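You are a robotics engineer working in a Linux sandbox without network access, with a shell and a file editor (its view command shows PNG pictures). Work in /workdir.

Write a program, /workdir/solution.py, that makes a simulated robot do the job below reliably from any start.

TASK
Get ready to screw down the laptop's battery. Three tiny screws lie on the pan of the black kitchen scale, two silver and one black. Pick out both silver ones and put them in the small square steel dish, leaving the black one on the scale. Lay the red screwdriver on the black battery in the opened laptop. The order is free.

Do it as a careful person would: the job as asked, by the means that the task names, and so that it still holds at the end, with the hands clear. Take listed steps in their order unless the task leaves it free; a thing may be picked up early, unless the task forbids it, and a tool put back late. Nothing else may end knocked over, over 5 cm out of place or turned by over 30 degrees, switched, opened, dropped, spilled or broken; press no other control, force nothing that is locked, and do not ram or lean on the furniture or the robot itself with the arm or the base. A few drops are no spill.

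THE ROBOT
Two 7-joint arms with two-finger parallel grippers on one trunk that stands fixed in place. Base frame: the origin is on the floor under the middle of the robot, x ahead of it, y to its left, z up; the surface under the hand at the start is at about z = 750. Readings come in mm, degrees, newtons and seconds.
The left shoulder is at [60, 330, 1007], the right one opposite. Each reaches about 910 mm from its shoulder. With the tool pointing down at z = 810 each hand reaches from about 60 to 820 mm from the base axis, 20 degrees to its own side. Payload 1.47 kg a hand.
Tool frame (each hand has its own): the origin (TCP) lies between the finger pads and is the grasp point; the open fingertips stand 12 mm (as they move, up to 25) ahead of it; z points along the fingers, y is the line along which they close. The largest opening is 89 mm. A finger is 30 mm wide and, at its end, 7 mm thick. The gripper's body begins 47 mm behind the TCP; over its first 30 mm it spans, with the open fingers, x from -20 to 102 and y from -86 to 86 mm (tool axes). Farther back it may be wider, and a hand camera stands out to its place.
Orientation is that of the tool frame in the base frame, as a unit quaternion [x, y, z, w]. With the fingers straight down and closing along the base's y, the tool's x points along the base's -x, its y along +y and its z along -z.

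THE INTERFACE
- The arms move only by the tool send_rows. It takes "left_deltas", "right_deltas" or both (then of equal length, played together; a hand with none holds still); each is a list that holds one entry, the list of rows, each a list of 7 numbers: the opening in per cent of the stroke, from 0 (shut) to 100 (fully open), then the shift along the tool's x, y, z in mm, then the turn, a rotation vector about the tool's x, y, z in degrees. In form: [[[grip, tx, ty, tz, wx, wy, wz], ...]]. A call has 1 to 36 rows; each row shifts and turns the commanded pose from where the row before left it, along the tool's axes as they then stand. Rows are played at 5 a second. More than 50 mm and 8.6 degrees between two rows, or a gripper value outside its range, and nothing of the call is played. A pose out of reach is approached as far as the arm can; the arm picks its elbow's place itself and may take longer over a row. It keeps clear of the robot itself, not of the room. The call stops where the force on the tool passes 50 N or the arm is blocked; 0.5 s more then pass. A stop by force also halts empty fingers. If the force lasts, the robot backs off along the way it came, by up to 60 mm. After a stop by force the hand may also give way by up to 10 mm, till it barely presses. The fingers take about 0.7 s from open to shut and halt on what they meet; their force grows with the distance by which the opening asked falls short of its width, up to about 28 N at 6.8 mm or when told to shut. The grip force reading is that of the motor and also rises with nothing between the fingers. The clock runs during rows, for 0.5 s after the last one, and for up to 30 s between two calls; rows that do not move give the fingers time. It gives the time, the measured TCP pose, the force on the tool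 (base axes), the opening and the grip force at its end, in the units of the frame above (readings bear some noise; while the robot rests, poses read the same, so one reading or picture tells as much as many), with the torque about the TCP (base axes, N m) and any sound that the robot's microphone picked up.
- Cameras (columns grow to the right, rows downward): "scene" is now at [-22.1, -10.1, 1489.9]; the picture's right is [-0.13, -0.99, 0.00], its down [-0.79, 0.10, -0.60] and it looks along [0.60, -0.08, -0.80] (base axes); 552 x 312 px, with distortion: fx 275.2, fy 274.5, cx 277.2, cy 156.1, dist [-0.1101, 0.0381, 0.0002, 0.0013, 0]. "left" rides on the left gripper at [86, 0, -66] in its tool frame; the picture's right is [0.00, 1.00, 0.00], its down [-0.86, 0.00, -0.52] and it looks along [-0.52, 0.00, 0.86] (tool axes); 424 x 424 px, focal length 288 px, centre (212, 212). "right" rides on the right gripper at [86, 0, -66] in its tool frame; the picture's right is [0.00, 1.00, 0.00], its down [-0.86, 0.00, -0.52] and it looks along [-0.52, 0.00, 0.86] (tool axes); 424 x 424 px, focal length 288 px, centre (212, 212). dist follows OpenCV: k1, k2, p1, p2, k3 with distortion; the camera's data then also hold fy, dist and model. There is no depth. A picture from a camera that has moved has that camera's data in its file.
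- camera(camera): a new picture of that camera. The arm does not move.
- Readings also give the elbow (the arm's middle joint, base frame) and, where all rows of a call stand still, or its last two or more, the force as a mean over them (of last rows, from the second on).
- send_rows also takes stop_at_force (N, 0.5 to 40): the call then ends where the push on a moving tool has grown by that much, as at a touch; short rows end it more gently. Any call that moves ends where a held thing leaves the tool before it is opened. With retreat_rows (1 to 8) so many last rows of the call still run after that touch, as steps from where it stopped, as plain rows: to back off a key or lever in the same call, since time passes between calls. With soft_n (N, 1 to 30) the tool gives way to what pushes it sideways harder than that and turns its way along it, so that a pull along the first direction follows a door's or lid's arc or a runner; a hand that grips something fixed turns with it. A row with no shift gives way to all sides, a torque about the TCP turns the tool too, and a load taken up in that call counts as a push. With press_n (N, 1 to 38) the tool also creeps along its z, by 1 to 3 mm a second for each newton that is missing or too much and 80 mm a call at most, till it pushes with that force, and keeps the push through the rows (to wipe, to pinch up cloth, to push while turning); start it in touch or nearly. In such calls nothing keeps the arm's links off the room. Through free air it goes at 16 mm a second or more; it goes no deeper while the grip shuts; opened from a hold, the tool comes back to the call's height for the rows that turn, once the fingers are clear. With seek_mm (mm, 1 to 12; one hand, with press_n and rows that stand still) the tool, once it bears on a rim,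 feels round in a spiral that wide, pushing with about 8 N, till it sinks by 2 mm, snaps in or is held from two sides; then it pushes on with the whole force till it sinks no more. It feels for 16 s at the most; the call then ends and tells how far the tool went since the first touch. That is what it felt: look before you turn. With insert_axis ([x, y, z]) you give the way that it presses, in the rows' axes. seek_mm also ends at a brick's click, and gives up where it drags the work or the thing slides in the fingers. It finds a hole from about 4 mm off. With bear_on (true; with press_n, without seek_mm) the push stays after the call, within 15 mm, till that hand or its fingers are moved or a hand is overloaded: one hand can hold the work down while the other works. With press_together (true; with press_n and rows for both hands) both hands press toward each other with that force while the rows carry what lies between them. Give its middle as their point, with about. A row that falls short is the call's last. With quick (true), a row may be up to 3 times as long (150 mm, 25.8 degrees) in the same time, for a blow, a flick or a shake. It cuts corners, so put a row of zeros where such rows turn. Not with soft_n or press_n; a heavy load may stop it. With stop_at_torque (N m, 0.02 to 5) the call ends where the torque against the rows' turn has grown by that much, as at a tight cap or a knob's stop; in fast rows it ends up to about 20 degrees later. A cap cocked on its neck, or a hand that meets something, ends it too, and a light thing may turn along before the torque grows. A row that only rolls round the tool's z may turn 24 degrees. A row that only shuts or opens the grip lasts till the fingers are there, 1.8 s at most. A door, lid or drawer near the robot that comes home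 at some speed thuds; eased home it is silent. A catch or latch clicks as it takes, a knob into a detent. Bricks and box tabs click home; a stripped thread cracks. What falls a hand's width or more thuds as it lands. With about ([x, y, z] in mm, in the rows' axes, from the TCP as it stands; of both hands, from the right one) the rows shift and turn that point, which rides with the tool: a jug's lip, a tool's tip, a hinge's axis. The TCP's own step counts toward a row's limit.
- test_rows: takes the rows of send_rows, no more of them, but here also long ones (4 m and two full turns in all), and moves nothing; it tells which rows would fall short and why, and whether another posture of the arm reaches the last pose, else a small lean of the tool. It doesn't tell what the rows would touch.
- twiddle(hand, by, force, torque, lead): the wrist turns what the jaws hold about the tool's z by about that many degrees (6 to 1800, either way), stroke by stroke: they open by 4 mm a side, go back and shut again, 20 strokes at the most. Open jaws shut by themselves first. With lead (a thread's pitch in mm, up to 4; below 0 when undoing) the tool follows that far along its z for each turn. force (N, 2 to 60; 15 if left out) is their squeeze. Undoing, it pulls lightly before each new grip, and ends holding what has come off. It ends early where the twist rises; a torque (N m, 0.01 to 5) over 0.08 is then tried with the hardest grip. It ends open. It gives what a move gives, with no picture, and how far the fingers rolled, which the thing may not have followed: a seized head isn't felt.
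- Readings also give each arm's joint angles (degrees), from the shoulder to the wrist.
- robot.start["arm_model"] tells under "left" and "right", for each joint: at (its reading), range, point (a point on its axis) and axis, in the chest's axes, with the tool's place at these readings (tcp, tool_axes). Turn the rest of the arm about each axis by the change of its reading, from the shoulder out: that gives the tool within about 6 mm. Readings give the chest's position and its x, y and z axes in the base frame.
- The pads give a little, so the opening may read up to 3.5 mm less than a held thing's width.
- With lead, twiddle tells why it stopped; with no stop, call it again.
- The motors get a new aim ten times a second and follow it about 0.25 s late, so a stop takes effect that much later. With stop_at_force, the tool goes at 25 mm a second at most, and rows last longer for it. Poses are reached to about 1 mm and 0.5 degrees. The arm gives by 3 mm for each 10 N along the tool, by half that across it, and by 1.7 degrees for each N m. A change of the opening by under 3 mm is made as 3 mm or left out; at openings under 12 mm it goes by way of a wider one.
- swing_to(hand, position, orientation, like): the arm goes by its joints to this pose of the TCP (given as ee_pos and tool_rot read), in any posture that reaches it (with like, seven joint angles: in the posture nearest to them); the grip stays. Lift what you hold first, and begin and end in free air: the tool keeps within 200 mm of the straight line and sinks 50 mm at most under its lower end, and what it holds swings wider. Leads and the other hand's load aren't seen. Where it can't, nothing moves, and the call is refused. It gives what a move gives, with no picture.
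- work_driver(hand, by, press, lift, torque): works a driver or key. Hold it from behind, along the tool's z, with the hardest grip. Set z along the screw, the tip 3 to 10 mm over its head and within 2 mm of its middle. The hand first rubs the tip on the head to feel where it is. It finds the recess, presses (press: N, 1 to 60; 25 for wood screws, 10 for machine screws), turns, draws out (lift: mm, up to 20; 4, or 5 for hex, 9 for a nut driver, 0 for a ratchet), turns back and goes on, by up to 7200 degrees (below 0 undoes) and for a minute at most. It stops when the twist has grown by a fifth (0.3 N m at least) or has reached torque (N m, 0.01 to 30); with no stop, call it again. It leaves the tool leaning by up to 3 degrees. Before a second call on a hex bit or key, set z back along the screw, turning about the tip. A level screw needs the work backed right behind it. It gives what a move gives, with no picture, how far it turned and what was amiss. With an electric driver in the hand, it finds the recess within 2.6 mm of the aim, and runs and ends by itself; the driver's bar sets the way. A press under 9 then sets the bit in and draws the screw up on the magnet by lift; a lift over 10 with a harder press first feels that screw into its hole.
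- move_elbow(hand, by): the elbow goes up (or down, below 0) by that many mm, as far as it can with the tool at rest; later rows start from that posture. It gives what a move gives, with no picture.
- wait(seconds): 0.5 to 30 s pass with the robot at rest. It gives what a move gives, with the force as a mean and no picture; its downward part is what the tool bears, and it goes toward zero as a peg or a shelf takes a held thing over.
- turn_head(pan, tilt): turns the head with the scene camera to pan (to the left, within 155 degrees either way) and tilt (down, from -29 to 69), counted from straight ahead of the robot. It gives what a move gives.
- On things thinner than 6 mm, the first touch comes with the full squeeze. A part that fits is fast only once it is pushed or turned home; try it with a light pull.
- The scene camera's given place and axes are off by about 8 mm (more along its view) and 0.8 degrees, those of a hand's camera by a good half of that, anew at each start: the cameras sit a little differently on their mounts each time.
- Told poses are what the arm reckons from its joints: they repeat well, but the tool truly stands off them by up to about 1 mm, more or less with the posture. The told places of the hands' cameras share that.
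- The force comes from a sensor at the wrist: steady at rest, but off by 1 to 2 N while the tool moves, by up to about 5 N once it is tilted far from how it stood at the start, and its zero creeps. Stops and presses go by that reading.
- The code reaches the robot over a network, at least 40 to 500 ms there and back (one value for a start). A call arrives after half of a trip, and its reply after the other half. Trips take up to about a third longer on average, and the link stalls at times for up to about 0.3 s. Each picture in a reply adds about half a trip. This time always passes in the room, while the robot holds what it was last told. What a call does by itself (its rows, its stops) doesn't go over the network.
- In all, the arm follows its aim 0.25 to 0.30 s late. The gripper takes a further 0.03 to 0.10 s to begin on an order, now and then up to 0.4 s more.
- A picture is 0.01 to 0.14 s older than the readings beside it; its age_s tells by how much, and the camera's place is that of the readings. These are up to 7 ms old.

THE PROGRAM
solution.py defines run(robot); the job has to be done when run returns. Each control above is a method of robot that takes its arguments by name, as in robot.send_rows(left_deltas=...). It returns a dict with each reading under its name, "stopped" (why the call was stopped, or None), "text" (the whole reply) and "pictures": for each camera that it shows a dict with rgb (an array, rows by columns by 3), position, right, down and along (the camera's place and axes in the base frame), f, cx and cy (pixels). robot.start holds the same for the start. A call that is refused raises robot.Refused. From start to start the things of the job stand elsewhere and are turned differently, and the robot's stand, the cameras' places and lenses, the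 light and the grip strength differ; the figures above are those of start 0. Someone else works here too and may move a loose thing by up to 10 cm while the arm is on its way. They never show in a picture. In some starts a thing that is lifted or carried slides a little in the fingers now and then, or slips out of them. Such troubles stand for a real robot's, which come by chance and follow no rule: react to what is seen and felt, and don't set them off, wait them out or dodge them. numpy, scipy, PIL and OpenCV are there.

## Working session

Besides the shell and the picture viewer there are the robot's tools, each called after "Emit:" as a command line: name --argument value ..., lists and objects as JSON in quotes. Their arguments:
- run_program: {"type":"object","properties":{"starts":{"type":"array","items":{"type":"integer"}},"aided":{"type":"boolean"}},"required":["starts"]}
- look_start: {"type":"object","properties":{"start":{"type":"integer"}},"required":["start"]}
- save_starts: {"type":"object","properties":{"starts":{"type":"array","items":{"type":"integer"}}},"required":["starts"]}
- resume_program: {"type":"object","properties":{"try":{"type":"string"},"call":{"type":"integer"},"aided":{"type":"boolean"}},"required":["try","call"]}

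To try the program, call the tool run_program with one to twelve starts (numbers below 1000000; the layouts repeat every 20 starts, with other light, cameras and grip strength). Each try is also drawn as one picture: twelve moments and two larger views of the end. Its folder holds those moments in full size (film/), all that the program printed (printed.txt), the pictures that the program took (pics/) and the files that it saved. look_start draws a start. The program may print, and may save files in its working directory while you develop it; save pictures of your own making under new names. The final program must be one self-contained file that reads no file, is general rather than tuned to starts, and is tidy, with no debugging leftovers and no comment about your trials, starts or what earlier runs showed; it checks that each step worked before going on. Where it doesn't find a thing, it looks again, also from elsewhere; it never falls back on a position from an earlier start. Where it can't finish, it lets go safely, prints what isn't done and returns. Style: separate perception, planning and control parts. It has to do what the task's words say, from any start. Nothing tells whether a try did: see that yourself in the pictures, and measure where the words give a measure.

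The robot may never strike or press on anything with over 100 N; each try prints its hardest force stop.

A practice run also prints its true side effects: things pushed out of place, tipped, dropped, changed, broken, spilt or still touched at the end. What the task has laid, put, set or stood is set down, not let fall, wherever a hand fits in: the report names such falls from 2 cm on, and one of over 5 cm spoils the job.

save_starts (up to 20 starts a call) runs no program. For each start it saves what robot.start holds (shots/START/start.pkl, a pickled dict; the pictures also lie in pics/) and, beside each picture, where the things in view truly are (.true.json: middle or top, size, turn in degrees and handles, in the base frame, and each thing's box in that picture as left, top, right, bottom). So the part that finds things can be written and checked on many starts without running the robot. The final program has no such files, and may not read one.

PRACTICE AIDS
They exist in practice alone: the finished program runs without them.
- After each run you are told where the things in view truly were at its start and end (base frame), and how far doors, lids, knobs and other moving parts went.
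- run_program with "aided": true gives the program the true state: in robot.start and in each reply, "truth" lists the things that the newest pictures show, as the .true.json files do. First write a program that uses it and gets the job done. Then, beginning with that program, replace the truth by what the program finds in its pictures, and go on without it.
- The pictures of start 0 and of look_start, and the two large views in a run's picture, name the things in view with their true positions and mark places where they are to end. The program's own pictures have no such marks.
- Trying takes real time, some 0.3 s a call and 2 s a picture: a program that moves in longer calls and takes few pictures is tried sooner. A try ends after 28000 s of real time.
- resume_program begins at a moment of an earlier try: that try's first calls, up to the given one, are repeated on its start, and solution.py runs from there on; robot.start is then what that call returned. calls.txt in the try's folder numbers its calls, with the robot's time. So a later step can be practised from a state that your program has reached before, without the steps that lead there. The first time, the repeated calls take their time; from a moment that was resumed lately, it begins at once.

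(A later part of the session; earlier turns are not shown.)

View /workdir/pics/a.png

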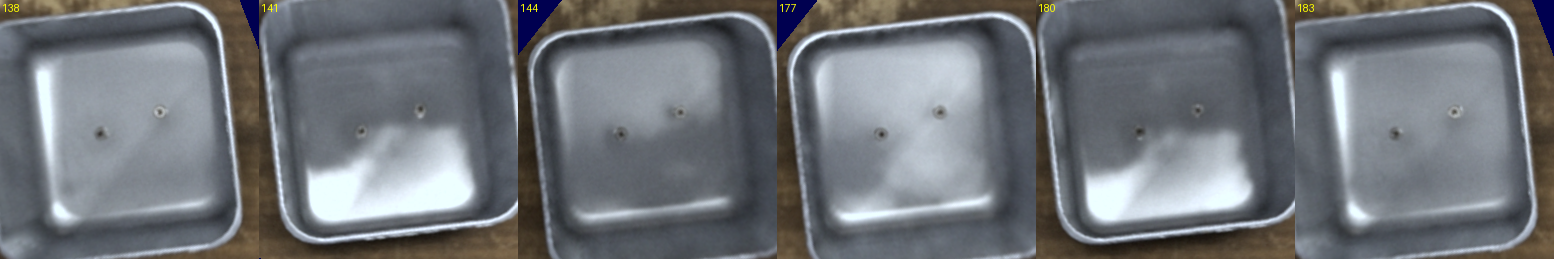

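```bash
cd /workdir && ls && cat core.py
```

```text
calls.py
collect1.py
collect2.py
core.py
ctl0.py
data.py
dbg.py
events.py
joints.py
lenses.pkl
lg.py
lib0.py
mont.py
perc.py
perc2.py
perc3.py
pics
result.py
runs
shots
solution.py
start0
t1.py
t2.py
t3.py
t_blk.py
t_cal.py
t_close.py
t_col.py
t_dish.py
t_drv.py
t_pan.py
t_rect.py
t_rect2.py
t_ring.py
t_scr.py
t_scr2.py
t_sheet.py
t_top.py
t_wb.py
table.py
trace.py
wrap.py
"""Lays the red screwdriver on the laptop's battery and moves the two silver screws to the dish.

The left hand does the screwdriver, the right hand the screws. Each hand first calibrates its
camera on the grain of the bench and then finds things in top views computed from its pictures.
Lengths are in mm and angles in degrees, in the robot's base frame.
"""
import itertools
from dataclasses import dataclass
from typing import Callable

import cv2
import numpy as np
from scipy import ndimage
from scipy.optimize import least_squares
from scipy.spatial.transform import Rotation

# ======================================================================================
# Measures of the robot and of the things
# ======================================================================================

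STROKE = 89.0
FINGER_WIDTH, FINGER_THICKNESS = 30.0, 8.0
CAMERA_AT = np.array([86.5, 0.0, -66.4])
CAMERA_AXES = np.array([[0, 1, 0], [-0.856, 0, -0.517], [-0.517, 0, 0.856]])
SHOULDERS = {"left": np.array([60.0, 330.0]), "right": np.array([60.0, -330.0])}

BENCH_Z = 750.0
PAN_Z = BENCH_Z + 18
DISH_FLOOR_Z, DISH_RIM_Z = BENCH_Z + 4, BENCH_Z + 30
BATTERY_Z = BENCH_Z + 17
LAPTOP_SIZE = (314.0, 218.0)
SCREW_HEIGHT, SCREW_RADIUS = 5.0, 2.5
BUTTON_RADIUS = 13.0
HANDLE_RADIUS, DRIVER_LENGTH = 10.5, 155.0


def tip_length(opening):
    """How far the fingertips stand ahead of the TCP at this opening."""
    return float(np.interp(opening, [0, 22, 36, 53, 70, 89], [25, 25, 24.3, 22.3, 18.5, 12]))


def heading(yaw):
    return np.array([np.cos(np.radians(yaw)), np.sin(np.radians(yaw))])


def at_height(xy, z):
    xy = np.asarray(xy, float)
    return np.concatenate([xy, np.full(xy.shape[:-1] + (1,), z)], -1)


def distance(a, b):
    return np.linalg.norm(np.subtract(a, b), axis=-1)


def tool_rotation(yaw, lean=0.0):
    """Fingers down, their width along the heading yaw, then leant about that heading."""
    return Rotation.from_euler("ZX", [yaw, -lean], degrees=True) * Rotation.from_quat([0, 1, 0, 0])


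@dataclass
class Rectangle:
    """A level rectangle whose first side runs along the heading yaw."""
    centre: np.ndarray
    yaw: float
    size: tuple = (0.0, 0.0)
    score: float = 0.0

    def local(self, xy):
        return (xy - self.centre) @ np.array([heading(self.yaw), heading(self.yaw + 90)]).T

    def outside(self, xy, corner=0.0):
        """Distance from the outline, its corners rounded by that radius; below zero within it."""
        beyond = np.abs(self.local(xy)) - np.array(self.size) / 2 + corner
        return np.linalg.norm(np.maximum(beyond, 0), axis=-1) + np.minimum(beyond.max(-1), 0) - corner


class Grid:
    """A square raster on a level plane: rows run along x, columns along y."""

    def __init__(self, centre, half, step):
        self.step = step
        ticks = np.arange(-round(half / step), round(half / step) + 1) * step
        self.xy = np.stack(np.meshgrid(centre[0] + ticks, centre[1] + ticks, indexing="ij"), -1)

    def place(self, cells):
        return self.xy[0, 0] + self.step * np.asarray(cells)

    def disc(self, radius):
        size = 2 * round(radius / self.step) + 1
        return cv2.getStructuringElement(cv2.MORPH_ELLIPSE, (size, size))

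    def line(self, length, yaw):
        half = round(length / 2 / self.step)
        cells = np.int64(np.round(np.outer(np.arange(-half, half + 1), heading(yaw)))) + half
        line = np.zeros((2 * half + 1, 2 * half + 1), np.uint8)
        line[tuple(cells.T)] = 1
        return line

    def grown(self, mask, by):
        return cv2.dilate(np.uint8(mask), self.disc(by)) > 0


# ======================================================================================
# Perception: cameras
# ======================================================================================

def ramp(value, zero, one):
    return np.clip((value - zero) / (one - zero), 0, 1)


def blurred(image, sigma):
    return cv2.GaussianBlur(np.float32(image), (0, 0), sigma)


def brightness(rgb):
    return rgb.mean(-1)


def lightness(rgb):
    return np.log(brightness(rgb) + 10)


def darkness(rgb):
    return -lightness(rgb)


def warmth(rgb):
    return np.log((rgb[..., 0] + 4) / (rgb[..., 2] + 4))


def redness(rgb):
    return np.log((rgb[..., 0] + 4) / (rgb[..., 1] + 4))


def wooden(rgb):
    return ramp(warmth(rgb), 0.1, 0.26) * ramp(redness(rgb), 0.6, 0.45)


def grey(rgb):
    return ramp(warmth(rgb), 0.26, 0.1) * ramp(warmth(rgb), -0.42, -0.28)


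def black(rgb):
    return grey(rgb) * ramp(brightness(rgb), 62, 42)


class Lens:
    """What is learnt about a hand camera: its colour gains and how it sits off its mount."""

    def __init__(self):
        self.gains = None
        self.mount = np.zeros(6)


class View:
    """A picture of a hand camera, balanced so that the fingers are grey and the bench is at 100."""

    def __init__(self, picture, opening, lens):
        self.rgb = np.asarray(picture["rgb"])[..., :3].astype(np.float32)
        self.focal = picture["f"]
        self.middle = np.array([picture["cx"], picture["cy"]]) - 0.5
        self.told_at = np.array(picture["position"], float)
        self.told_axes = np.array([picture["right"], picture["down"], picture["along"]], float)
        self.opening, self.lens = opening, lens
        if lens.gains is None:
            lens.gains = self._colour_gains()
        self.rgb *= lens.gains
        self.clear = self._clear_of_fingers()

    def pose(self, mount=None):
        mount = self.lens.mount if mount is None else mount
        turn = Rotation.from_rotvec(mount[3:], degrees=True).as_matrix()
        return self.told_at + mount[:3] @ self.told_axes, turn @ self.told_axes

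    def project(self, points):
        at, axes = self.pose()
        local = (points - at) @ axes.T
        return local[..., :2] / np.maximum(local[..., 2:], 1.0) * self.focal + self.middle

    def on_plane(self, pixels, z, mount=None):
        at, axes = self.pose(mount)
        rays = at_height((pixels - self.middle) / self.focal, 1.0) @ axes
        return at[:2] + rays[..., :2] * (z - at[2]) / rays[..., 2:]

    def top_view(self, grid, z):
        """Colours of the grid's cells on the level plane z, and which cells are in sight."""
        pixels = np.float32(np.clip(self.project(at_height(grid.xy, z)), -10, 5000))
        colours = cv2.remap(self.rgb, pixels, None, cv2.INTER_LINEAR, borderMode=cv2.BORDER_REPLICATE)
        return colours, cv2.remap(self.clear, pixels, None, cv2.INTER_NEAREST) > 0

    def _outline_of(self, tool_points):
        points = self.told_at + (np.array(tool_points) - CAMERA_AT) @ CAMERA_AXES.T @ self.told_axes
        return cv2.convexHull(np.int32(self.project(points)))

    def _colour_gains(self):
        pads, tip = np.zeros(self.rgb.shape[:2], np.uint8), tip_length(self.opening)
        for side in (-1, 1):
            pad = [(x, side * self.opening / 2, z) for x in (-7, 9) for z in (tip - 12, tip - 35)]
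            cv2.fillConvexPoly(pads, self._outline_of(pad), 1)
        finger = np.median(self.rgb[pads > 0], 0) + 1
        balance = finger.mean() / finger
        balanced = self.rgb * balance
        bench = balanced[wooden(balanced) > 0.5]
        return np.float32(balance * 100 / np.median(brightness(bench if len(bench) > 2000 else balanced)))

    def _clear_of_fingers(self):
        clear = np.zeros(self.rgb.shape[:2], np.uint8)
        clear[2:-20, 2:-2] = 1
        inner, tip = self.opening / 2, tip_length(self.opening)
        finger = [(y, z) for y in (inner - 1.5, inner + 13) for z in (tip + 2, tip - 50)]
        linkage = [(inner, tip - 38), (inner + 24, tip - 30), (inner, -45), (80, -45)]
        for side, part in itertools.product((-1, 1), (finger, linkage)):
            corners = [(x, side * y, z) for x in (-18, 18) for y, z in part]
            cv2.fillConvexPoly(clear, self._outline_of(corners), 0)
        return clear


def best_cell(scores):
    return np.array(np.unravel_index(np.argmax(scores), scores.shape))


def fine_peak(scores):
    """The highest score's cell, to a fraction of a cell; None if it lies on the border."""
    row, col = best_cell(scores)
    if not (0 < row < scores.shape[0] - 1 and 0 < col < scores.shape[1] - 1):
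        return None
    lines = scores[row - 1:row + 2, col], scores[row, col - 1:col + 2]
    return np.array([row, col]) + [0.5 * (a - c) / min(a - 2 * b + c, -1e-9) for a, b, c in lines]


def grain_matches(first, second, grid, reach):
    """Pixels at which two views show the same patches of the bench's grain."""
    half, grains, usable = 15, [], True
    for view in (first, second):
        rgb, seen = view.top_view(grid, BENCH_Z)
        grains.append(blurred(lightness(rgb), 0.8) - blurred(lightness(rgb), 6))
        usable = usable & ndimage.minimum_filter(seen & (wooden(blurred(rgb, 2)) > 0.5), 2 * half + 1)
    pairs, edge = [], half + reach
    for row, col in itertools.product(range(edge, len(grid.xy) - edge, 12), repeat=2):
        if usable[row, col]:
            patch = grains[0][row - half:row + half + 1, col - half:col + half + 1]
            window = grains[1][row - edge:row + edge + 1, col - edge:col + edge + 1]
            scores = cv2.matchTemplate(window, patch, cv2.TM_CCOEFF_NORMED)
            peak = fine_peak(scores)
            if peak is not None and scores.max() > 0.7:
                pairs.append([(row, col), peak - reach + (row, col)])
    places = at_height(grid.place(np.reshape(pairs, (-1, 2, 2))), BENCH_Z)
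    return first.project(places[:, 0]), second.project(places[:, 1])


def calibrate(views):
    """Sets the camera's mount error so that its views agree on the bench; tells if they then do."""
    lens, grid = views[0].lens, Grid(np.mean([view.told_at for view in views], 0), 260, 1.0)
    usual_error = np.array([4, 4, 6, 0.4, 0.4, 0.4])

    def gaps(mount, matches):
        return np.concatenate([a.on_plane(p, BENCH_Z, mount) - b.on_plane(q, BENCH_Z, mount)
                               for a, b, p, q in matches])

    def misfit(mount, matches, weights):
        return np.concatenate([(gaps(mount, matches) * weights[:, None]).ravel(), mount / usual_error])

    for reach, tolerances in ((24, (20, 8, 3, 1.5)), (5, (1.5, 1))):
        matches = [(a, b, *grain_matches(a, b, grid, reach)) for a, b in itertools.combinations(views, 2)]
        shares = np.concatenate([np.full(len(p), 8 / np.sqrt(len(p) + 20)) for _, _, p, _ in matches])
        for tolerance in tolerances:
            weights = shares / np.hypot(1, distance(gaps(lens.mount, matches), 0) / tolerance)
            lens.mount = least_squares(misfit, lens.mount, args=(matches, weights)).x
    agreeing = distance(gaps(lens.mount, matches), 0) < 1.5
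    return agreeing.sum() >= max(60, 0.6 * len(agreeing))


# ======================================================================================
# Perception: the scale, the dish, the battery and the screwdriver
# ======================================================================================

@dataclass
class Shape:
    """A thing with a rectangular top, told by the colours within its outline and around it."""
    name: str
    size: tuple
    corner: float
    top: float
    border: float
    within: Callable
    around: Callable
    least_score: float


SCALE = Shape("scale", (220, 170), 16, PAN_Z, 14,
              lambda rgb: grey(rgb) * (1 - 0.7 * ramp(brightness(rgb), 70, 110)), wooden, 0.5)
DISH = Shape("dish", (75, 75), 13, DISH_RIM_Z, 10,
             lambda rgb: grey(rgb) * ramp(brightness(rgb), 25, 60), wooden, 0.56)
BATTERY = Shape("battery", (264, 108), 3, BATTERY_Z, 12,
                black, lambda rgb: (1 - black(rgb)) * (1 - wooden(rgb)), 0.35)


def evidence(views, grid, z, test):
    """How well each cell passes a colour test in the views that show it: -1 to 1, or 0 if unseen."""
    total = count = 0
    for view in views:
        rgb, seen = view.top_view(grid, z)
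        total, count = total + seen * (2 * test(blurred(rgb, 0.7)) - 1), count + seen
    return np.float32(total / np.maximum(count, 1))


def fit_shape(views, shape, near, reach):
    """The rectangle that looks most like the shape within reach of a place."""
    radius = np.hypot(*shape.size) / 2 + shape.border + 4
    coarse = min(shape.size) / 30
    yaws = np.arange(0.0, 90 if shape.size[0] == shape.size[1] else 180, 5)
    for step, span in ((coarse, reach), (1.0, 2 * coarse + 2)):
        grid, stamp = Grid(near, radius + span, step), Grid((0, 0), radius, step)
        maps = [evidence(views, grid, shape.top, test) for test in (shape.within, shape.around)]
        fits = []
        for yaw in yaws:
            outside = Rectangle(np.zeros(2), yaw, shape.size).outside(stamp.xy, shape.corner)
            body = ramp(outside, step / 2, -step / 2)
            parts = (body * np.where(outside > -shape.border, 3, 1),
                     (1 - body) * ramp(outside, shape.border + step, shape.border))
            scores = np.mean([cv2.matchTemplate(image, np.float32(part / part.sum()), cv2.TM_CCORR)
                              for image, part in zip(maps, parts)], 0)
            fits.append(Rectangle(grid.place(best_cell(scores) + len(stamp.xy) // 2), yaw, shape.size,
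                                  float(scores.max())))
        best = max(fits, key=lambda fit: fit.score)
        near, yaws = best.centre, best.yaw + np.arange(-5.0, 6)
    return best


def find_shape(views, shape, near, reach):
    fit = fit_shape(views, shape, near, reach)
    return fit if fit.score > shape.least_score else None


def red_bodies(view, near, reach, z):
    """The solid red things in a view; the score is the red share of each one's hull."""
    grid = Grid(near, reach + 60, 1.0)
    rgb, seen = view.top_view(grid, z)
    rgb = blurred(rgb, 0.7)
    red = seen & (redness(rgb) > 0.6) & (warmth(rgb) - redness(rgb) < 0.3)
    red = cv2.morphologyEx(np.uint8(red), cv2.MORPH_OPEN, grid.disc(1))
    groups, _ = ndimage.label(grid.grown(red, 12))
    bodies = []
    for group in np.unique(groups[cv2.erode(red, grid.disc(6)) > 0]):
        cells = np.argwhere((groups == group) & (red > 0))
        hull = cv2.moments(cv2.convexHull(np.int32(cells)))
        yaw = np.degrees(np.arctan2(2 * hull["mu11"], hull["mu20"] - hull["mu02"]) / 2)
        body = Rectangle(grid.place(np.array([hull["m10"], hull["m01"]]) / hull["m00"]), yaw)
        body.size, body.score = np.ptp(body.local(grid.place(cells)), axis=0), len(cells) / hull["m00"]
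        bodies.append(body)
    return bodies


def find_handle(views, near, reach, z):
    """The screwdriver's red handle, from the view in which its size fits best; None if in none."""
< truncated lines 400-711 >
...       return True
        return False

    def set_opening(self, opening):
        if opening != self.opening:
            self.opening = opening
            self._play(self._rest(4))

    def _is_twisted(self):
        """Turns of the wrist draw the shoulder round with them, in time towards its limits."""
        return abs(self.joints[0] - easy_posture(self.hand, self.place, self.yaw)[0]) > 45

    def _grip(self):
        return 100 * self.opening / STROKE

    def _rest(self, count):
        return [[self._grip(), 0, 0, 0, 0, 0, 0]] * count

    def _rows_to(self, place, yaw, lean, step, turn_step):
        turn = np.hypot(yaw - self.yaw, lean - self.lean)
        count = max(1, int(np.ceil(max(distance(place, self.place) / step, turn / turn_step))))
        rows, rotation = [], self.rotation
        for part in np.arange(1, count + 1) / count:
            following = tool_rotation(self.yaw + part * (yaw - self.yaw), self.lean + part * (lean - self.lean))
            shift = rotation.inv().apply((place - self.place) / count)
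            twist = (rotation.inv() * following).as_rotvec(degrees=True)
            rows.append([self._grip(), *shift.tolist(), *twist.tolist()])
            rotation = following
        return rows

    def _play(self, rows, **options):
        self._note(self.robot.send_rows(**{self.hand + "_deltas": [rows]}, **options))

    def _note(self, reply):
        self.place = np.array(reply[self.hand + "_ee_pos"], float)
        self.rotation = Rotation.from_quat(reply[self.hand + "_tool_rot"])
        self.width = reply[self.hand + "_gripper_width"]
        self.joints = reply[self.hand + "_joint angles"]
        self.stopped = reply.get("stopped")
        yaw, roll, _ = (self.rotation * tool_rotation(0).inv()).as_euler("ZXY", degrees=True)
        self.yaw += (yaw - self.yaw + 180) % 360 - 180
        self.lean = -roll


# ======================================================================================
# The job
# ======================================================================================

class Errand:
    """One hand's part of the job. Its step looks, acts if need be and tells if all is done."""
    aim = ""
    attempts = 0
    release_opening = STROKE

    def __init__(self, arm):
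        self.arm = arm
        self.calibrated = False

    def step(self):
        raise NotImplementedError

    def carry_out(self):
        """Repeats the step till the errand is done; returns None, or why it is not done."""
        problem = "it did not work out in the attempts allowed"
        for _ in range(self.attempts):
            try:
                if self.step():
                    problem = None
                    break
            except (Trouble, self.arm.robot.Refused) as trouble:
                problem = str(trouble)
                print(f"Trying again to {self.aim}: {problem}")
                self._safely(self._back_off)
        self._safely(self._let_go)
        self._safely(self._rest)
        return problem

    def surveys(self):
        """Yields fresh views of the bench, more each time, once the camera is calibrated."""
        self._clear_bench()
        views = []
        for viewpoints in SURVEYS[self.arm.hand]:
            self.arm.swing(at_height(viewpoints[0][:2], SAFE_Z), viewpoints[0][3])
            views += self.arm.look_from(viewpoints)
            self.calibrated = self.calibrated or calibrate(views)
            if self.calibrated:
                yield views

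    def search(self, *shapes):
        for views in self.surveys():
            found = [find_shape(views, shape, WORKSPACE_MIDDLE, WORKSPACE_REACH) for shape in shapes]
            if all(found):
                return found
        raise Trouble("cannot find the " + " and the ".join(shape.name for shape in shapes))

    def require_hold(self):
        if not self.arm.holds():
            raise Trouble("nothing is in the fingers")

    def _back_off(self):
        if self.arm.place[2] < CARRY_Z + 20:
            self.arm.advance(self.arm.place[2] - CARRY_Z - 20)
        if not self.arm.holds():
            self.arm.set_opening(STROKE)

    def _let_go(self):
        if self.arm.holds():
            self.arm.feel_down(BENCH_Z + 20, 3.0)
            self.arm.set_opening(self.release_opening)

    def _clear_bench(self):
        """Draws the hand up and in towards its shoulder, where it has room to swing."""
        arm = self.arm
        self._back_off()
        if arm.place[2] < SAFE_Z - 30:
            inwards = SHOULDERS[arm.hand] + 480 * heading(bearing(arm.hand, arm.place))
            arm.move(at_height(inwards, SAFE_Z), within=10.0)

    def _rest(self):
        self._clear_bench()
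        self.arm.swing(*RESTS[self.arm.hand])

    def _safely(self, action):
        try:
            action()
        except (Trouble, self.arm.robot.Refused) as trouble:
            print(f"The {self.arm.hand} hand was held up: {trouble}")


class DriverErrand(Errand):
    aim = "lay the red screwdriver on the battery"
    attempts = 8
    release_opening = HANDLE_OPENING

    def step(self):
        if self.arm.holds():
            battery, = self.search(BATTERY)
        else:
            battery, handle = self._survey()
            if lies_on_battery(handle, battery):
                return True
            self._pick(handle, handle_height(handle, battery))
        self._lay(battery)
        return False

    def _survey(self):
        for views in self.surveys():
            battery = find_shape(views, BATTERY, WORKSPACE_MIDDLE, WORKSPACE_REACH)
            handle = battery and find_handle(views, battery.centre, 300, BATTERY_Z)
            handle = handle and find_handle(views, handle.centre, 30, handle_height(handle, battery))
            if handle:
                return battery, handle
        raise Trouble("cannot find the battery and the screwdriver")

    def _pose_over(self, axis_point, yaw, lean, gap):
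        """The TCP's place with the fingers that far short of holding a handle at this point."""
        return axis_point - (HANDLE_DEPTH + gap) * tool_rotation(yaw, lean).apply([0, 0, 1])

    def _least_lean(self, axis_point, yaw, gaps):
        """The hand leans about the handle's axis where it cannot reach so far upright."""
        farther = axis_point + at_height(8 * heading(bearing(self.arm.hand, axis_point)), 0)
        for lean in (0, 10, -10, 20, -20, 28, -28):
            if all(self.arm.reaches(self._pose_over(farther, yaw, lean, gap), yaw, lean) for gap in gaps):
                return lean
        raise Trouble("the place is out of reach")

    def _pick(self, handle, z):
        arm = self.arm
        yaw = nearest_yaw(arm.hand, handle.centre, handle.yaw, 180)
        lean = self._least_lean(at_height(handle.centre, z), yaw, (0, 80))
        arm.move(self._pose_over(at_height(handle.centre, z), yaw, lean, 80), yaw, lean)
        seen = find_handle([arm.look()], handle.centre, 30, z)
        if not seen or distance(seen.centre, handle.centre) > 20:
            raise Trouble("the screwdriver is not where it was")
        yaw = nearest_yaw(arm.hand, seen.centre, seen.yaw, 180)
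        grip_point = at_height(seen.centre, z)
        arm.set_opening(HANDLE_OPENING)
        arm.move(self._pose_over(grip_point, yaw, lean, 34), yaw, lean, step=20.0, within=1.0)
        if not handle_is_under(arm.look(), seen, z):
            raise Trouble("the screwdriver is not under the fingers")
        grip_z = self._pose_over(grip_point, yaw, lean, 0)[2]
        arm.feel_down(grip_z - 0.5, 3.0)
        if arm.place[2] > grip_z + 8:
            raise Trouble("the fingers met something above the screwdriver")
        arm.set_opening(0.0)
        if abs(arm.width - 2 * HANDLE_RADIUS) > 5:
            arm.set_opening(HANDLE_OPENING)
            raise Trouble("the fingers did not close on the handle")
        arm.rise_to(BATTERY_Z + HANDLE_RADIUS + HANDLE_DEPTH + 18)
        self.require_hold()

    def _lay(self, battery):
        arm = self.arm
        yaw = nearest_yaw(arm.hand, battery.centre, battery.yaw, 180)
        across = heading(yaw + 90)
        nearer = battery.centre - 8 * across * np.sign(across @ heading(bearing(arm.hand, battery.centre)))
        point = at_height(nearer, BATTERY_Z + HANDLE_RADIUS)
        lean = self._least_lean(point, yaw, (-5, 50))
        arm.move(self._pose_over(point, yaw, lean, 18), yaw, lean, step=20.0)
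        self.require_hold()
        if not battery_is_under(arm.look(), battery):
            raise Trouble("the battery is not where it was")
        if not arm.feel_down(self._pose_over(point, yaw, lean, -8)[2], 3.0):
            raise Trouble("the screwdriver did not touch the battery")
        arm.set_opening(HANDLE_OPENING)
        arm.advance(-50.0)


class ScrewErrand(Errand):
    aim = "put both silver screws in the dish"
    attempts = 14
    release_opening = SCREW_RELEASE

    def __init__(self, arm):
        super().__init__(arm)
        self.scale = self.dish = None
        self.in_dish = []
        self.missed = []
        self.lifted = 0
        self.last_held_at = None

    def step(self):
        if self.scale is None or self.dish is None:
            scale, self.dish = self.search(SCALE, DISH)
            self.scale = scale
        if not self.arm.holds():
            self._look_in_dish()
            pan = self._look_at_pan()
            if min(self.lifted, len(self.in_dish)) >= 2 and not self._untried(pan.silver):
                if not pan.black:
                    print("The black screw could not be made out on the scale.")
                return True
            self._pick(*self._choose_screw(pan))
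        try:
            self._put_in_dish()
        except Trouble:
            self.last_held_at = self.arm.place[:2]
            raise
        return False

    def _views_of(self, shape, place, z, count, beyond=0.0):
        """The shape and views from all round it, centred anew if it is not at that place."""
        for _ in range(3):
            views = self.arm.look_from(viewpoints_around(self.arm.hand, place, z, count, beyond))
            found = find_shape(views, shape, place, 130)
            if found and distance(found.centre, place) < 12:
                return found, views
            place = (found or self.search(shape)[0]).centre
        raise Trouble(f"the {shape.name} is not where it was")

    def _look_in_dish(self):
        self.arm.set_opening(STROKE)
        self.dish, views = self._views_of(DISH, self.dish.centre, DISH_RIM_Z + 55, 3, beyond=45)
        self.in_dish = screws_in_dish(views, self.dish)

    def _look_at_pan(self):
        self.scale, views = self._views_of(SCALE, self.scale.centre, PAN_Z + 112, 4)
        return read_pan(views, self.scale)

    def _untried(self, places, tries=2):
        return [place for place in places if sum(distance(place, miss) < 6 for miss in self.missed) < tries]

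    def _choose_screw(self, pan):
        """A silver screw's place, the height it lies on, and the obstacles for the fingers."""
        obstacles = [(*button, BUTTON_RADIUS) for button in pan.buttons]
        obstacles += [(*screw, SCREW_RADIUS) for screw in pan.black]
        for screw in self._untried(pan.silver):
            others = [(*other, SCREW_RADIUS) for other in pan.silver if other is not screw]
            return screw, PAN_Z, obstacles + others
        for screw in self._untried(self._dropped_screws()):
            walls = outline_points(self.scale) + outline_points(self.dish)
            return screw, BENCH_Z, [(*point, 2.0) for point in walls]
        for lettering in pan.lettering:
            views = self.arm.look_from(viewpoints_around(self.arm.hand, lettering, PAN_Z + 50, 5))
            for screw in self._untried(heads_over_lettering(views, lettering), tries=1):
                return screw, PAN_Z, obstacles
        raise Trouble("cannot find a silver screw")

    def _dropped_screws(self):
        if self.last_held_at is None:
            return []
        for offset in [np.zeros(2)] + [110 * heading(yaw) for yaw in (0, 90, 180, 270)]:
            place = self.last_held_at + offset
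            views = self.arm.look_from(viewpoints_around(self.arm.hand, place, BENCH_Z + 100, 4))
            screws = self._untried(screws_on_bench(views, place, self.scale, self.dish))
            if screws:
                return screws
        return []

    def _pick(self, screw, floor, obstacles):
        arm = self.arm
        offset, yaw = plan_screw_grasp(arm.hand, screw, obstacles)
        touch_z = floor + tip_length(SCREW_OPENING)
        arm.move(at_height(screw + offset, CARRY_Z + 10), yaw)
        arm.set_opening(SCREW_OPENING)
        arm.move(at_height(screw + offset, touch_z + 13), yaw, step=15.0, within=1.5)
        seen = screw_in_view(arm.look(), screw, floor + SCREW_HEIGHT)
        self.missed.append(screw)
        if seen is None:
            raise Trouble("the screw is not under the fingers")
        if distance(seen, screw) > 2:
            arm.move(at_height(seen + offset, touch_z + 13), yaw, within=1.0)
        if not arm.feel_down(touch_z - 6, 2.0) or arm.place[2] > touch_z + 4.5:
            raise Trouble("the fingers did not come down beside the screw")
        arm.set_opening(0.0)
        self.require_hold()
        self.missed.pop()
        self.lifted += 1

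    def _put_in_dish(self):
        arm = self.arm
        arm.rise_to(CARRY_Z)
        self.require_hold()
        for _ in range(3):
            spot, yaw = plan_screw_release(arm.hand, self.dish, self.in_dish)
            arm.move(at_height(self.dish.centre + 35 * heading(yaw), CARRY_Z), yaw, step=25.0)
            self.require_hold()
            seen = find_shape([arm.look()], DISH, self.dish.centre, 60)
            if seen and distance(seen.centre, self.dish.centre) < 4:
                break
            self.dish = seen or self._views_of(DISH, self.dish.centre, DISH_RIM_Z + 90, 3)[0]
        else:
            raise Trouble("the dish is not where it was")
        arm.move(at_height(spot, CARRY_Z), yaw, step=15.0, within=1.5)
        under = fit_shape([arm.look()], DISH, self.dish.centre, 20)
        if under.score < 0.4 or distance(under.centre, self.dish.centre) > 10:
            raise Trouble("the dish is not under the fingers")
        touch_z = DISH_FLOOR_Z + tip_length(0)
        touched = arm.feel_down(touch_z - 6, 2.0)
        self.require_hold()
        if not touched or arm.place[2] > touch_z + 10:
            raise Trouble("the fingers did not come down on the dish's floor")
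        arm.set_opening(SCREW_RELEASE)
        arm.advance(-55.0, step=15.0)


def run(robot):
    driver, screws = DriverErrand(Arm(robot, "left")), ScrewErrand(Arm(robot, "right"))
    problems = {errand.aim: errand.carry_out() for errand in (driver, screws)}
    for aim, problem in problems.items():
        print(f"Not done: {aim} ({problem})" if problem else f"Done: {aim}")
```

```bash
cd /workdir && cat wrap.py dbg.py trace.py result.py t3.py t2.py lg.py; ls runs
```

```text
# ---- development wrapper ----
import pickle as _pickle
_lenses = []
_Lens = Lens
def Lens():
    _lenses.append(_Lens()); return _lenses[-1]
class _Logged:
    def __init__(self, robot):
        self._r = robot; self.start = robot.start; self.Refused = robot.Refused
        self.log = [dict(call='start', args={}, reply=robot.start, tag='start')]; self.tag = ''
    def __getattr__(self, name):
        def call(**k):
            import inspect
            where = '<'.join(f.function for f in inspect.stack(0)[1:9] if f.function not in ('run', 'exec', '_play', 'carry_out', '<dictcomp>', '<module>', '<genexpr>', 'step'))
            try: r = getattr(self._r, name)(**k)
            except self.Refused as e:
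                self.log.append(dict(call='test_rows', args=k, reply=dict(text='REFUSED ' + name + ' ' + str(e)), tag=where)); raise
            self.log.append(dict(call=name, args=k, reply=r, tag=where, lens={h: (l.gains, l.mount.copy()) for h, l in zip(('left', 'right'), _lenses)}))
            return r
        return call
_run = run
def run(robot):
    robot = _Logged(robot)
    try: _run(robot)
    finally: _pickle.dump(robot.log, open('log.pkl', 'wb'))
import pickle,glob,numpy as np
from core import *
from lg import sheet
np.set_printoptions(precision=1,suppress=True,linewidth=200)
def load(name):
    run=glob.glob(f'runs/{name}')[0]; L=pickle.load(open(run+'/log.pkl','rb')); V=[]; width={}; fin=[e['lens'] for e in L if 'lens' in e][-1]
    for i,e in enumerate(L):
        r=e['reply']
        for h in('left','right'):
            if h+'_gripper_width' in r: width[h]=r[h+'_gripper_width']
        if e['call']=='camera':
            h=e['args']['camera']; l=Lens(); l.gains,l.mount=fin[h]
            v=View(r['pictures'][h],width[h],l); v.i,v.tag,v.hand,v.truth=i,e['tag'],h,r.get('truth'); V.append(v)
    return L,V
def top(v,c,half,z,step):
    g=Grid(c,half,step); im,ok=v.top_view(g,z); im[~ok]=(0,0,80); return im*1.3
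import pickle,sys,numpy as np
from core import *
L=pickle.load(open(sys.argv[1]+'/log.pkl','rb')); a=int(sys.argv[2]) if len(sys.argv)>2 else 0; b=int(sys.argv[3]) if len(sys.argv)>3 else len(L)
for i,e in enumerate(L):
    if not a<=i<b: continue
    r=e['reply']; k=e['args']
    if e['call']=='test_rows':
        if 'every row' not in r['text']: print(i,'test',e['tag'][:40],r['text'][:140])
        continue
    if e['call']=='camera':
        if 'look_from' not in e['tag']: print(i,'pic',e['tag'][:40])
        continue
    h='left' if 'left_deltas' in k or k.get('hand')=='left' else 'right'
    y,l,_=(Rotation.from_quat(r[h+'_tool_rot'])*tool_rotation(0).inv()).as_euler('ZXY',degrees=True)
    J=r.get(h+'_joint angles') or []
    print(i,h[0],np.round(r[h+'_ee_pos']).astype(int),f"y{y:.0f} l{-l:.0f} w{r[h+'_gripper_width']:.1f}",'J',np.round(J).astype(int)[[0,1,2,6]] if len(J) else '',e['tag'][:38],(r['stopped'] or '')[:100] if 'changed by as much' not in (r['stopped'] or '') else 'TOUCH','SHORT' if 'out of reach' in r['text'] else '')
import sys,glob,json,os,re,numpy as np,cv2
from PIL import Image
from lg import sheet
# the last look into the dish and the last look at the pan of each try, from the pictures the program took
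items=[]
runs=sorted(sum((glob.glob(f'runs/{p}*') for p in sys.argv[1:]),[]),key=lambda r:int(r.split('start')[1]))
for run in runs:
    P=[]
    for f in sorted(glob.glob(run+'/pics/*right.png')):
        j=f[:-4]+'.json'
        if os.path.exists(j): P.append((f,json.load(open(j))))
    z=lambda p:p[1]['position'][2]
    dish=[p for p in P if abs(z(p)-901)<4]; pan=[p for p in P if abs(z(p)-946)<4]
    name=run.split('start')[1]
    if dish: items.append((np.array(Image.open(dish[-2][0]))[35:175,142:282].repeat(2,0).repeat(2,1),name))
    if pan: items.append((cv2.resize(np.array(Image.open(pan[-2][0]))[0:330,47:377],(280,280),interpolation=cv2.INTER_AREA)*1.4,name))
sheet(items,'pics/a.png',6,1.0)
from dbg import *
import core,sys
pk=core.peaks; LOG=[]
def spy(scores,grid,least,most=6):
    P=pk(scores,grid,0.0,4); LOG.append([round(float(scores[tuple(np.round((p-grid.xy[0,0])/grid.step).astype(int))]),2) for p in P]); return pk(scores,grid,least,most)
core.peaks=spy
items=[]
for run in sorted(glob.glob('runs/'+sys.argv[1])):
    n=run[5:]; L,V=load(n); D=[v for v in V if '_look_in_dish' in v.tag]; out=[]
    for k in range(0,len(D)-2,3):
        W=D[k:k+3]; c=np.mean([v.told_at[:2] for v in W],0); d=fit_shape(W,DISH,c,130); screws_in_dish(W,d); out.append(LOG[-1])
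        if n[-2:]=='48' and k>3:
            for v in W: items.append((top(v,d.centre,45,758,0.35)/1.3,v.i))
    print(n[-2:],*out)
if items: sheet(items,'pics/a.png',6,1.0)
from dbg import *
import pickle
items=[]
for run in sorted(glob.glob('runs/00[78]_*')):
    n=run[5:]; s=int(n.split('start')[1])%20
    import json
    T=json.load(open(glob.glob(f'shots/{s}/**/*scene*true.json',recursive=True)[0])); T=T if isinstance(T,list) else T.get('things',T)
    sc=[t for t in T if t['name']=='red precision screwdriver']
    L,V=load(n); V=[v for v in V if v.hand=='left']; sv=[v for v in V if 'surv' in v.tag]
    b=fit_shape(sv[:4],BATTERY,WORKSPACE_MIDDLE,WORKSPACE_REACH); b2=fit_shape(sv[-4:],BATTERY,WORKSPACE_MIDDLE,WORKSPACE_REACH)
    g=Grid(b.centre,170,1); o=b.outside(g.xy); out=[]
    for v in sv[:3]:
        rgb,ok=v.top_view(g,767); B=brightness(rgb)
        if (ok&(o<-5)).sum()>500: out.append(f"{np.percentile(B[ok&(o<-5)],[50,80])}{np.percentile(B[ok&(o>0)&(o<12)],[30,50])}")
    print(n[-2:],b.centre,round(b.score,2),b2.centre,round(b2.score,2),*out)
    if n[-2:] in('41','42','49'):
        for v in sv[-4:]: items.append((top(v,b.centre,170,767,1.2)/1.3,n[-2:]))
sheet(items,'pics/a.png',4,1.0)
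import pickle,glob,numpy as np,sys
from PIL import Image, ImageDraw
def load(run): return pickle.load(open(run+'/log.pkl','rb'))
def sheet(items,out,cols=4,scale=1.0):
    ims=[Image.fromarray(np.clip(a,0,255).astype(np.uint8)).convert('RGB') for a,_ in items]
    w=int(max(i.width for i in ims)*scale); h=int(max(i.height for i in ims)*scale)
    W=Image.new('RGB',(w*min(cols,len(ims)),h*((len(ims)+cols-1)//cols)))
    for k,(i,(_,t)) in enumerate(zip(ims,items)):
        i=i.resize((int(i.width*scale),int(i.height*scale)),Image.BICUBIC)
        ImageDraw.Draw(i).text((2,2),str(t),fill=(255,255,0))
        W.paste(i,(w*(k%cols),h*(k//cols)))
    W.save(out)
if __name__=='__main__':
    L=load(sys.argv[1]); tags=sys.argv[4:]
    sheet([(e['pic']['rgb'],f"{i} {e['tag']}") for i,e in enumerate(L) if any(e['tag'].startswith(t) for t in tags)],'pics/a.png',int(sys.argv[2]),float(sys.argv[3]))
002_start0
003_start0
004_start1
004_start2
005_start0
005_start1
005_start2
005_start3
005_start4
005_start5
005_start6
005_start7
005_start8
005_start9
006_start10
006_start11
006_start12
006_start13
006_start14
006_start15
006_start16
006_start17
006_start18
006_start19
007_start25
007_start38
008_start40
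008_start41
008_start42
008_start43
008_start44
008_start46
008_start47
008_start48
008_start49
008_start51
```

```bash
cd /workdir && sed -n 305,520p core.py
```

```text
def fit_shape(views, shape, near, reach):
    """The rectangle that looks most like the shape within reach of a place."""
    radius = np.hypot(*shape.size) / 2 + shape.border + 4
    coarse = min(shape.size) / 30
    yaws = np.arange(0.0, 90 if shape.size[0] == shape.size[1] else 180, 5)
    for step, span in ((coarse, reach), (1.0, 2 * coarse + 2)):
        grid, stamp = Grid(near, radius + span, step), Grid((0, 0), radius, step)
        maps = [evidence(views, grid, shape.top, test) for test in (shape.within, shape.around)]
        fits = []
        for yaw in yaws:
            outside = Rectangle(np.zeros(2), yaw, shape.size).outside(stamp.xy, shape.corner)
            body = ramp(outside, step / 2, -step / 2)
            parts = (body * np.where(outside > -shape.border, 3, 1),
                     (1 - body) * ramp(outside, shape.border + step, shape.border))
            scores = np.mean([cv2.matchTemplate(image, np.float32(part / part.sum()), cv2.TM_CCORR)
                              for image, part in zip(maps, parts)], 0)
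            fits.append(Rectangle(grid.place(best_cell(scores) + len(stamp.xy) // 2), yaw, shape.size,
                                  float(scores.max())))
        best = max(fits, key=lambda fit: fit.score)
        near, yaws = best.centre, best.yaw + np.arange(-5.0, 6)
    return best


def find_shape(views, shape, near, reach):
    fit = fit_shape(views, shape, near, reach)
    return fit if fit.score > shape.least_score else None


def red_bodies(view, near, reach, z):
    """The solid red things in a view; the score is the red share of each one's hull."""
    grid = Grid(near, reach + 60, 1.0)
    rgb, seen = view.top_view(grid, z)
    rgb = blurred(rgb, 0.7)
    red = seen & (redness(rgb) > 0.6) & (warmth(rgb) - redness(rgb) < 0.3)
    red = cv2.morphologyEx(np.uint8(red), cv2.MORPH_OPEN, grid.disc(1))
    groups, _ = ndimage.label(grid.grown(red, 12))
    bodies = []
    for group in np.unique(groups[cv2.erode(red, grid.disc(6)) > 0]):
        cells = np.argwhere((groups == group) & (red > 0))
        hull = cv2.moments(cv2.convexHull(np.int32(cells)))
        yaw = np.degrees(np.arctan2(2 * hull["mu11"], hull["mu20"] - hull["mu02"]) / 2)
        body = Rectangle(grid.place(np.array([hull["m10"], hull["m01"]]) / hull["m00"]), yaw)
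        body.size, body.score = np.ptp(body.local(grid.place(cells)), axis=0), len(cells) / hull["m00"]
        bodies.append(body)
    return bodies


def find_handle(views, near, reach, z):
    """The screwdriver's red handle, from the view in which its size fits best; None if in none."""
    def misfit(body):
        return max(abs(body.size[0] - 99) / 16, abs(body.size[1] - 2 * HANDLE_RADIUS) / 16)

    bodies = [body for view in views for body in red_bodies(view, near, reach, z)]
    return min((body for body in bodies if misfit(body) < 1 and 0.42 < body.score < 0.85),
               key=misfit, default=None)


def handle_is_under(view, handle, z):
    """Whether what the fingers leave in sight of the handle still lies on its line."""
    offsets = [np.abs(handle.local(body.centre)) for body in red_bodies(view, handle.centre, 30, z)]
    return any(along < 38 and across < 2.5 for along, across in offsets)


def battery_is_under(view, battery):
    grid = Grid(battery.centre, 140, 1.5)
    votes = evidence([view], grid, BATTERY_Z, black)[battery.outside(grid.xy) < -4]
    return (votes > 0).sum() > (votes < 0).sum()


# ======================================================================================
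# Perception: screws
# ======================================================================================

def specks(view, grid, z, quality):
    """Contrast of what stands out in a quality and is short every way, on the plane z; NaN if unseen."""
    rgb, seen = view.top_view(grid, z)
    image = blurred(quality(rgb), 0.4 / grid.step)
    long_things = [cv2.morphologyEx(image, cv2.MORPH_OPEN, grid.line(12, yaw)) for yaw in range(0, 180, 15)]
    return np.where(seen, image - np.max(long_things, 0), np.nan)


def over_a_head(contrast, grid):
    """The mean over a screw head's disc, around each cell."""
    head = np.float32(grid.disc(SCREW_RADIUS))
    seen = ndimage.minimum_filter(np.isfinite(contrast), len(head))
    return np.where(seen, cv2.filter2D(np.float32(np.nan_to_num(contrast)), -1, head / head.sum()), np.nan)


def ranked(maps, share):
    """Per cell, that quantile over the views that show it; 0 where fewer than two do."""
    count = np.isfinite(maps).sum(0)
    rank = np.int64(share * np.maximum(count - 1, 0) + 0.5)
    return np.where(count > 1, np.take_along_axis(np.sort(maps, 0), rank[None], 0)[0], 0)


def agreed_specks(views, grid, z, *qualities):
    """Specks that most views show at the same place; glare and reflections shift between views."""
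    contrasts = [sum(specks(view, grid, z, quality) for quality in qualities) for view in views]
    return ranked([over_a_head(contrast, grid) for contrast in contrasts], 0.3)


def peaks(scores, grid, least, most=6):
    """The places of the highest separate scores above the least, best first."""
    places = []
    while len(places) < most and scores.max() > least:
        places.append(grid.place(best_cell(scores)))
        scores = scores * (distance(grid.xy, places[-1]) > 7)
    return places


@dataclass
class Pan:
    """Places on the scale: silver screws on the bare pan, the black screw, buttons and lettering."""
    silver: list
    black: list
    buttons: list
    lettering: list


def flat_marks(views, grid, pan):
    """Masks of the large bright marks on the pan, the largest, which is the display, first."""
    shades = [np.where(seen, brightness(rgb), np.nan) for rgb, seen in (v.top_view(grid, PAN_Z) for v in views)]
    darkest = ranked(shades, 0.0)
    bright = pan & (darkest > 1.7 * np.median(darkest[pan]))
    groups, count = ndimage.label(grid.grown(bright, 3))
    marks = [groups == group for group in range(1, count + 1)]
    return sorted((mark for mark in marks if np.ptp(grid.xy[mark], axis=0).max() > 22), key=np.sum, reverse=True)


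def read_pan(views, scale):
    grid = Grid(scale.centre, np.hypot(*scale.size) / 2, 0.5)
    outside = scale.outside(grid.xy, SCALE.corner)
    marks = flat_marks(views, grid, outside < -6)
    marked = grid.grown(np.any(marks + [outside > np.inf], 0), 2)
    along = scale.local(grid.xy)[..., 0]
    controls = np.abs(along - along[marks[0]].mean()) < 14 if marks else marked
    shine = agreed_specks(views, grid, PAN_Z + SCREW_HEIGHT, lightness) * (outside < -1) * ~marked
    silver = peaks(shine * ~controls, grid, 0.28)
    bare = (outside < -10) & ~grid.grown(marked | controls | (shine > 0.28), 6)
    shade = agreed_specks(views, grid, PAN_Z + SCREW_HEIGHT - 1, darkness) * bare
    return Pan(silver, peaks(shade, grid, 0.03, most=1), peaks(shine * controls, grid, 0.2, most=2),
               [grid.xy[mark].mean(0) for mark in marks[1:]])


def heads_over_lettering(views, lettering):
    """Places near lettering that are bright at head height where the flat print is not, best first."""
    grid = Grid(lettering, 36, 0.4)
    flat = ranked([specks(view, grid, PAN_Z, lightness) for view in views], 0.0)
    flat = cv2.dilate(np.float32(flat), grid.disc(0.8))
    raised = []
    for view in views:
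        behind = view.on_plane(view.project(at_height(grid.xy, PAN_Z + SCREW_HEIGHT)), PAN_Z)
        rows, cols = np.moveaxis(np.float32((behind - grid.xy[0, 0]) / grid.step), -1, 0)
        printed = cv2.remap(flat, cols, rows, cv2.INTER_LINEAR)
        unexplained = np.maximum(specks(view, grid, PAN_Z + SCREW_HEIGHT, lightness) - printed, 0)
        raised.append(np.nan_to_num(over_a_head(unexplained, grid)))
    return peaks(np.mean(raised, 0) * grid.grown(flat > 0.4, 7), grid, 0.15)


def screw_in_view(view, expected, z):
    """Where one view shows a silver screw close to the expected place; None if there is none."""
    grid = Grid(expected, 14, 0.4)
    shine = np.nan_to_num(over_a_head(specks(view, grid, z, lightness), grid))
    found = peaks(shine * (distance(grid.xy, expected) < 5), grid, 0.2, most=1)
    in_glare = np.median(brightness(view.top_view(grid, z)[0])[distance(grid.xy, expected) < 7]) > 120
    return found[0] if found else expected if in_glare else None


def screws_in_dish(views, dish):
    grid = Grid(dish.centre, 50, 0.4)
    contrast = agreed_specks(views, grid, DISH_FLOOR_Z + SCREW_HEIGHT - 1, darkness, lightness)
    return peaks(contrast * (dish.outside(grid.xy, 20) < -12), grid, 0.08)


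def screws_on_bench(views, near, scale, dish):
    """Grey specks on the bare wood around a place."""
    grid = Grid(near, 110, 0.5)
    z = BENCH_Z + SCREW_RADIUS
    steel = agreed_specks(views, grid, z, lambda rgb: ramp(warmth(rgb), 0.35, 0.0))
    bare = blurred(evidence(views, grid, z, wooden), 6 / grid.step) > 0.3
    return peaks(steel * bare * (scale.outside(grid.xy) > 3) * (dish.outside(grid.xy) > 3), grid, 0.3)


# ======================================================================================
# Planning
# ======================================================================================

SCREW_OPENING, SCREW_RELEASE = 22.0, 13.0
HANDLE_OPENING = 30.0
HANDLE_DEPTH = 17.0
SAFE_Z, SWING_Z = BENCH_Z + 270, BENCH_Z + 180
CARRY_Z = DISH_RIM_Z + 36
WORKSPACE_MIDDLE, WORKSPACE_REACH = np.array([550.0, -50.0]), 480.0

# Viewpoints as (x, y, z, yaw): the first group of a hand is its usual survey, the others widen it.
SURVEYS = {
    "left": [[(530, 100, 1010, 20), (600, 190, 970, 60), (560, 120, 950, 130), (540, 150, 960, 230)],
             [(520, -40, 1020, 20), (620, 40, 1000, 90), (480, 260, 1040, 120), (420, 60, 1020, 200)]],
    "right": [[(450, -300, 1000, -40), (500, -170, 970, -150), (440, -150, 990, -270)],
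              [(480, -450, 1020, -90), (560, -300, 1020, -200), (520, 0, 1020, -240), (400, -20, 1020, -60)]],
}
RESTS = {"left": ((400, 340, 1050), 90), "right": ((400, -330, 1050), -90)}


def bearing(hand, xy):
    x, y = np.asarray(xy[:2]) - SHOULDERS[hand]
    return np.degrees(np.arctan2(y, x))


def easy_yaw(hand, xy):
    """The yaw at which the last wrist joint stands in the middle of its range."""
    return bearing(hand, xy) + (180 if hand == "left" else -180)
```

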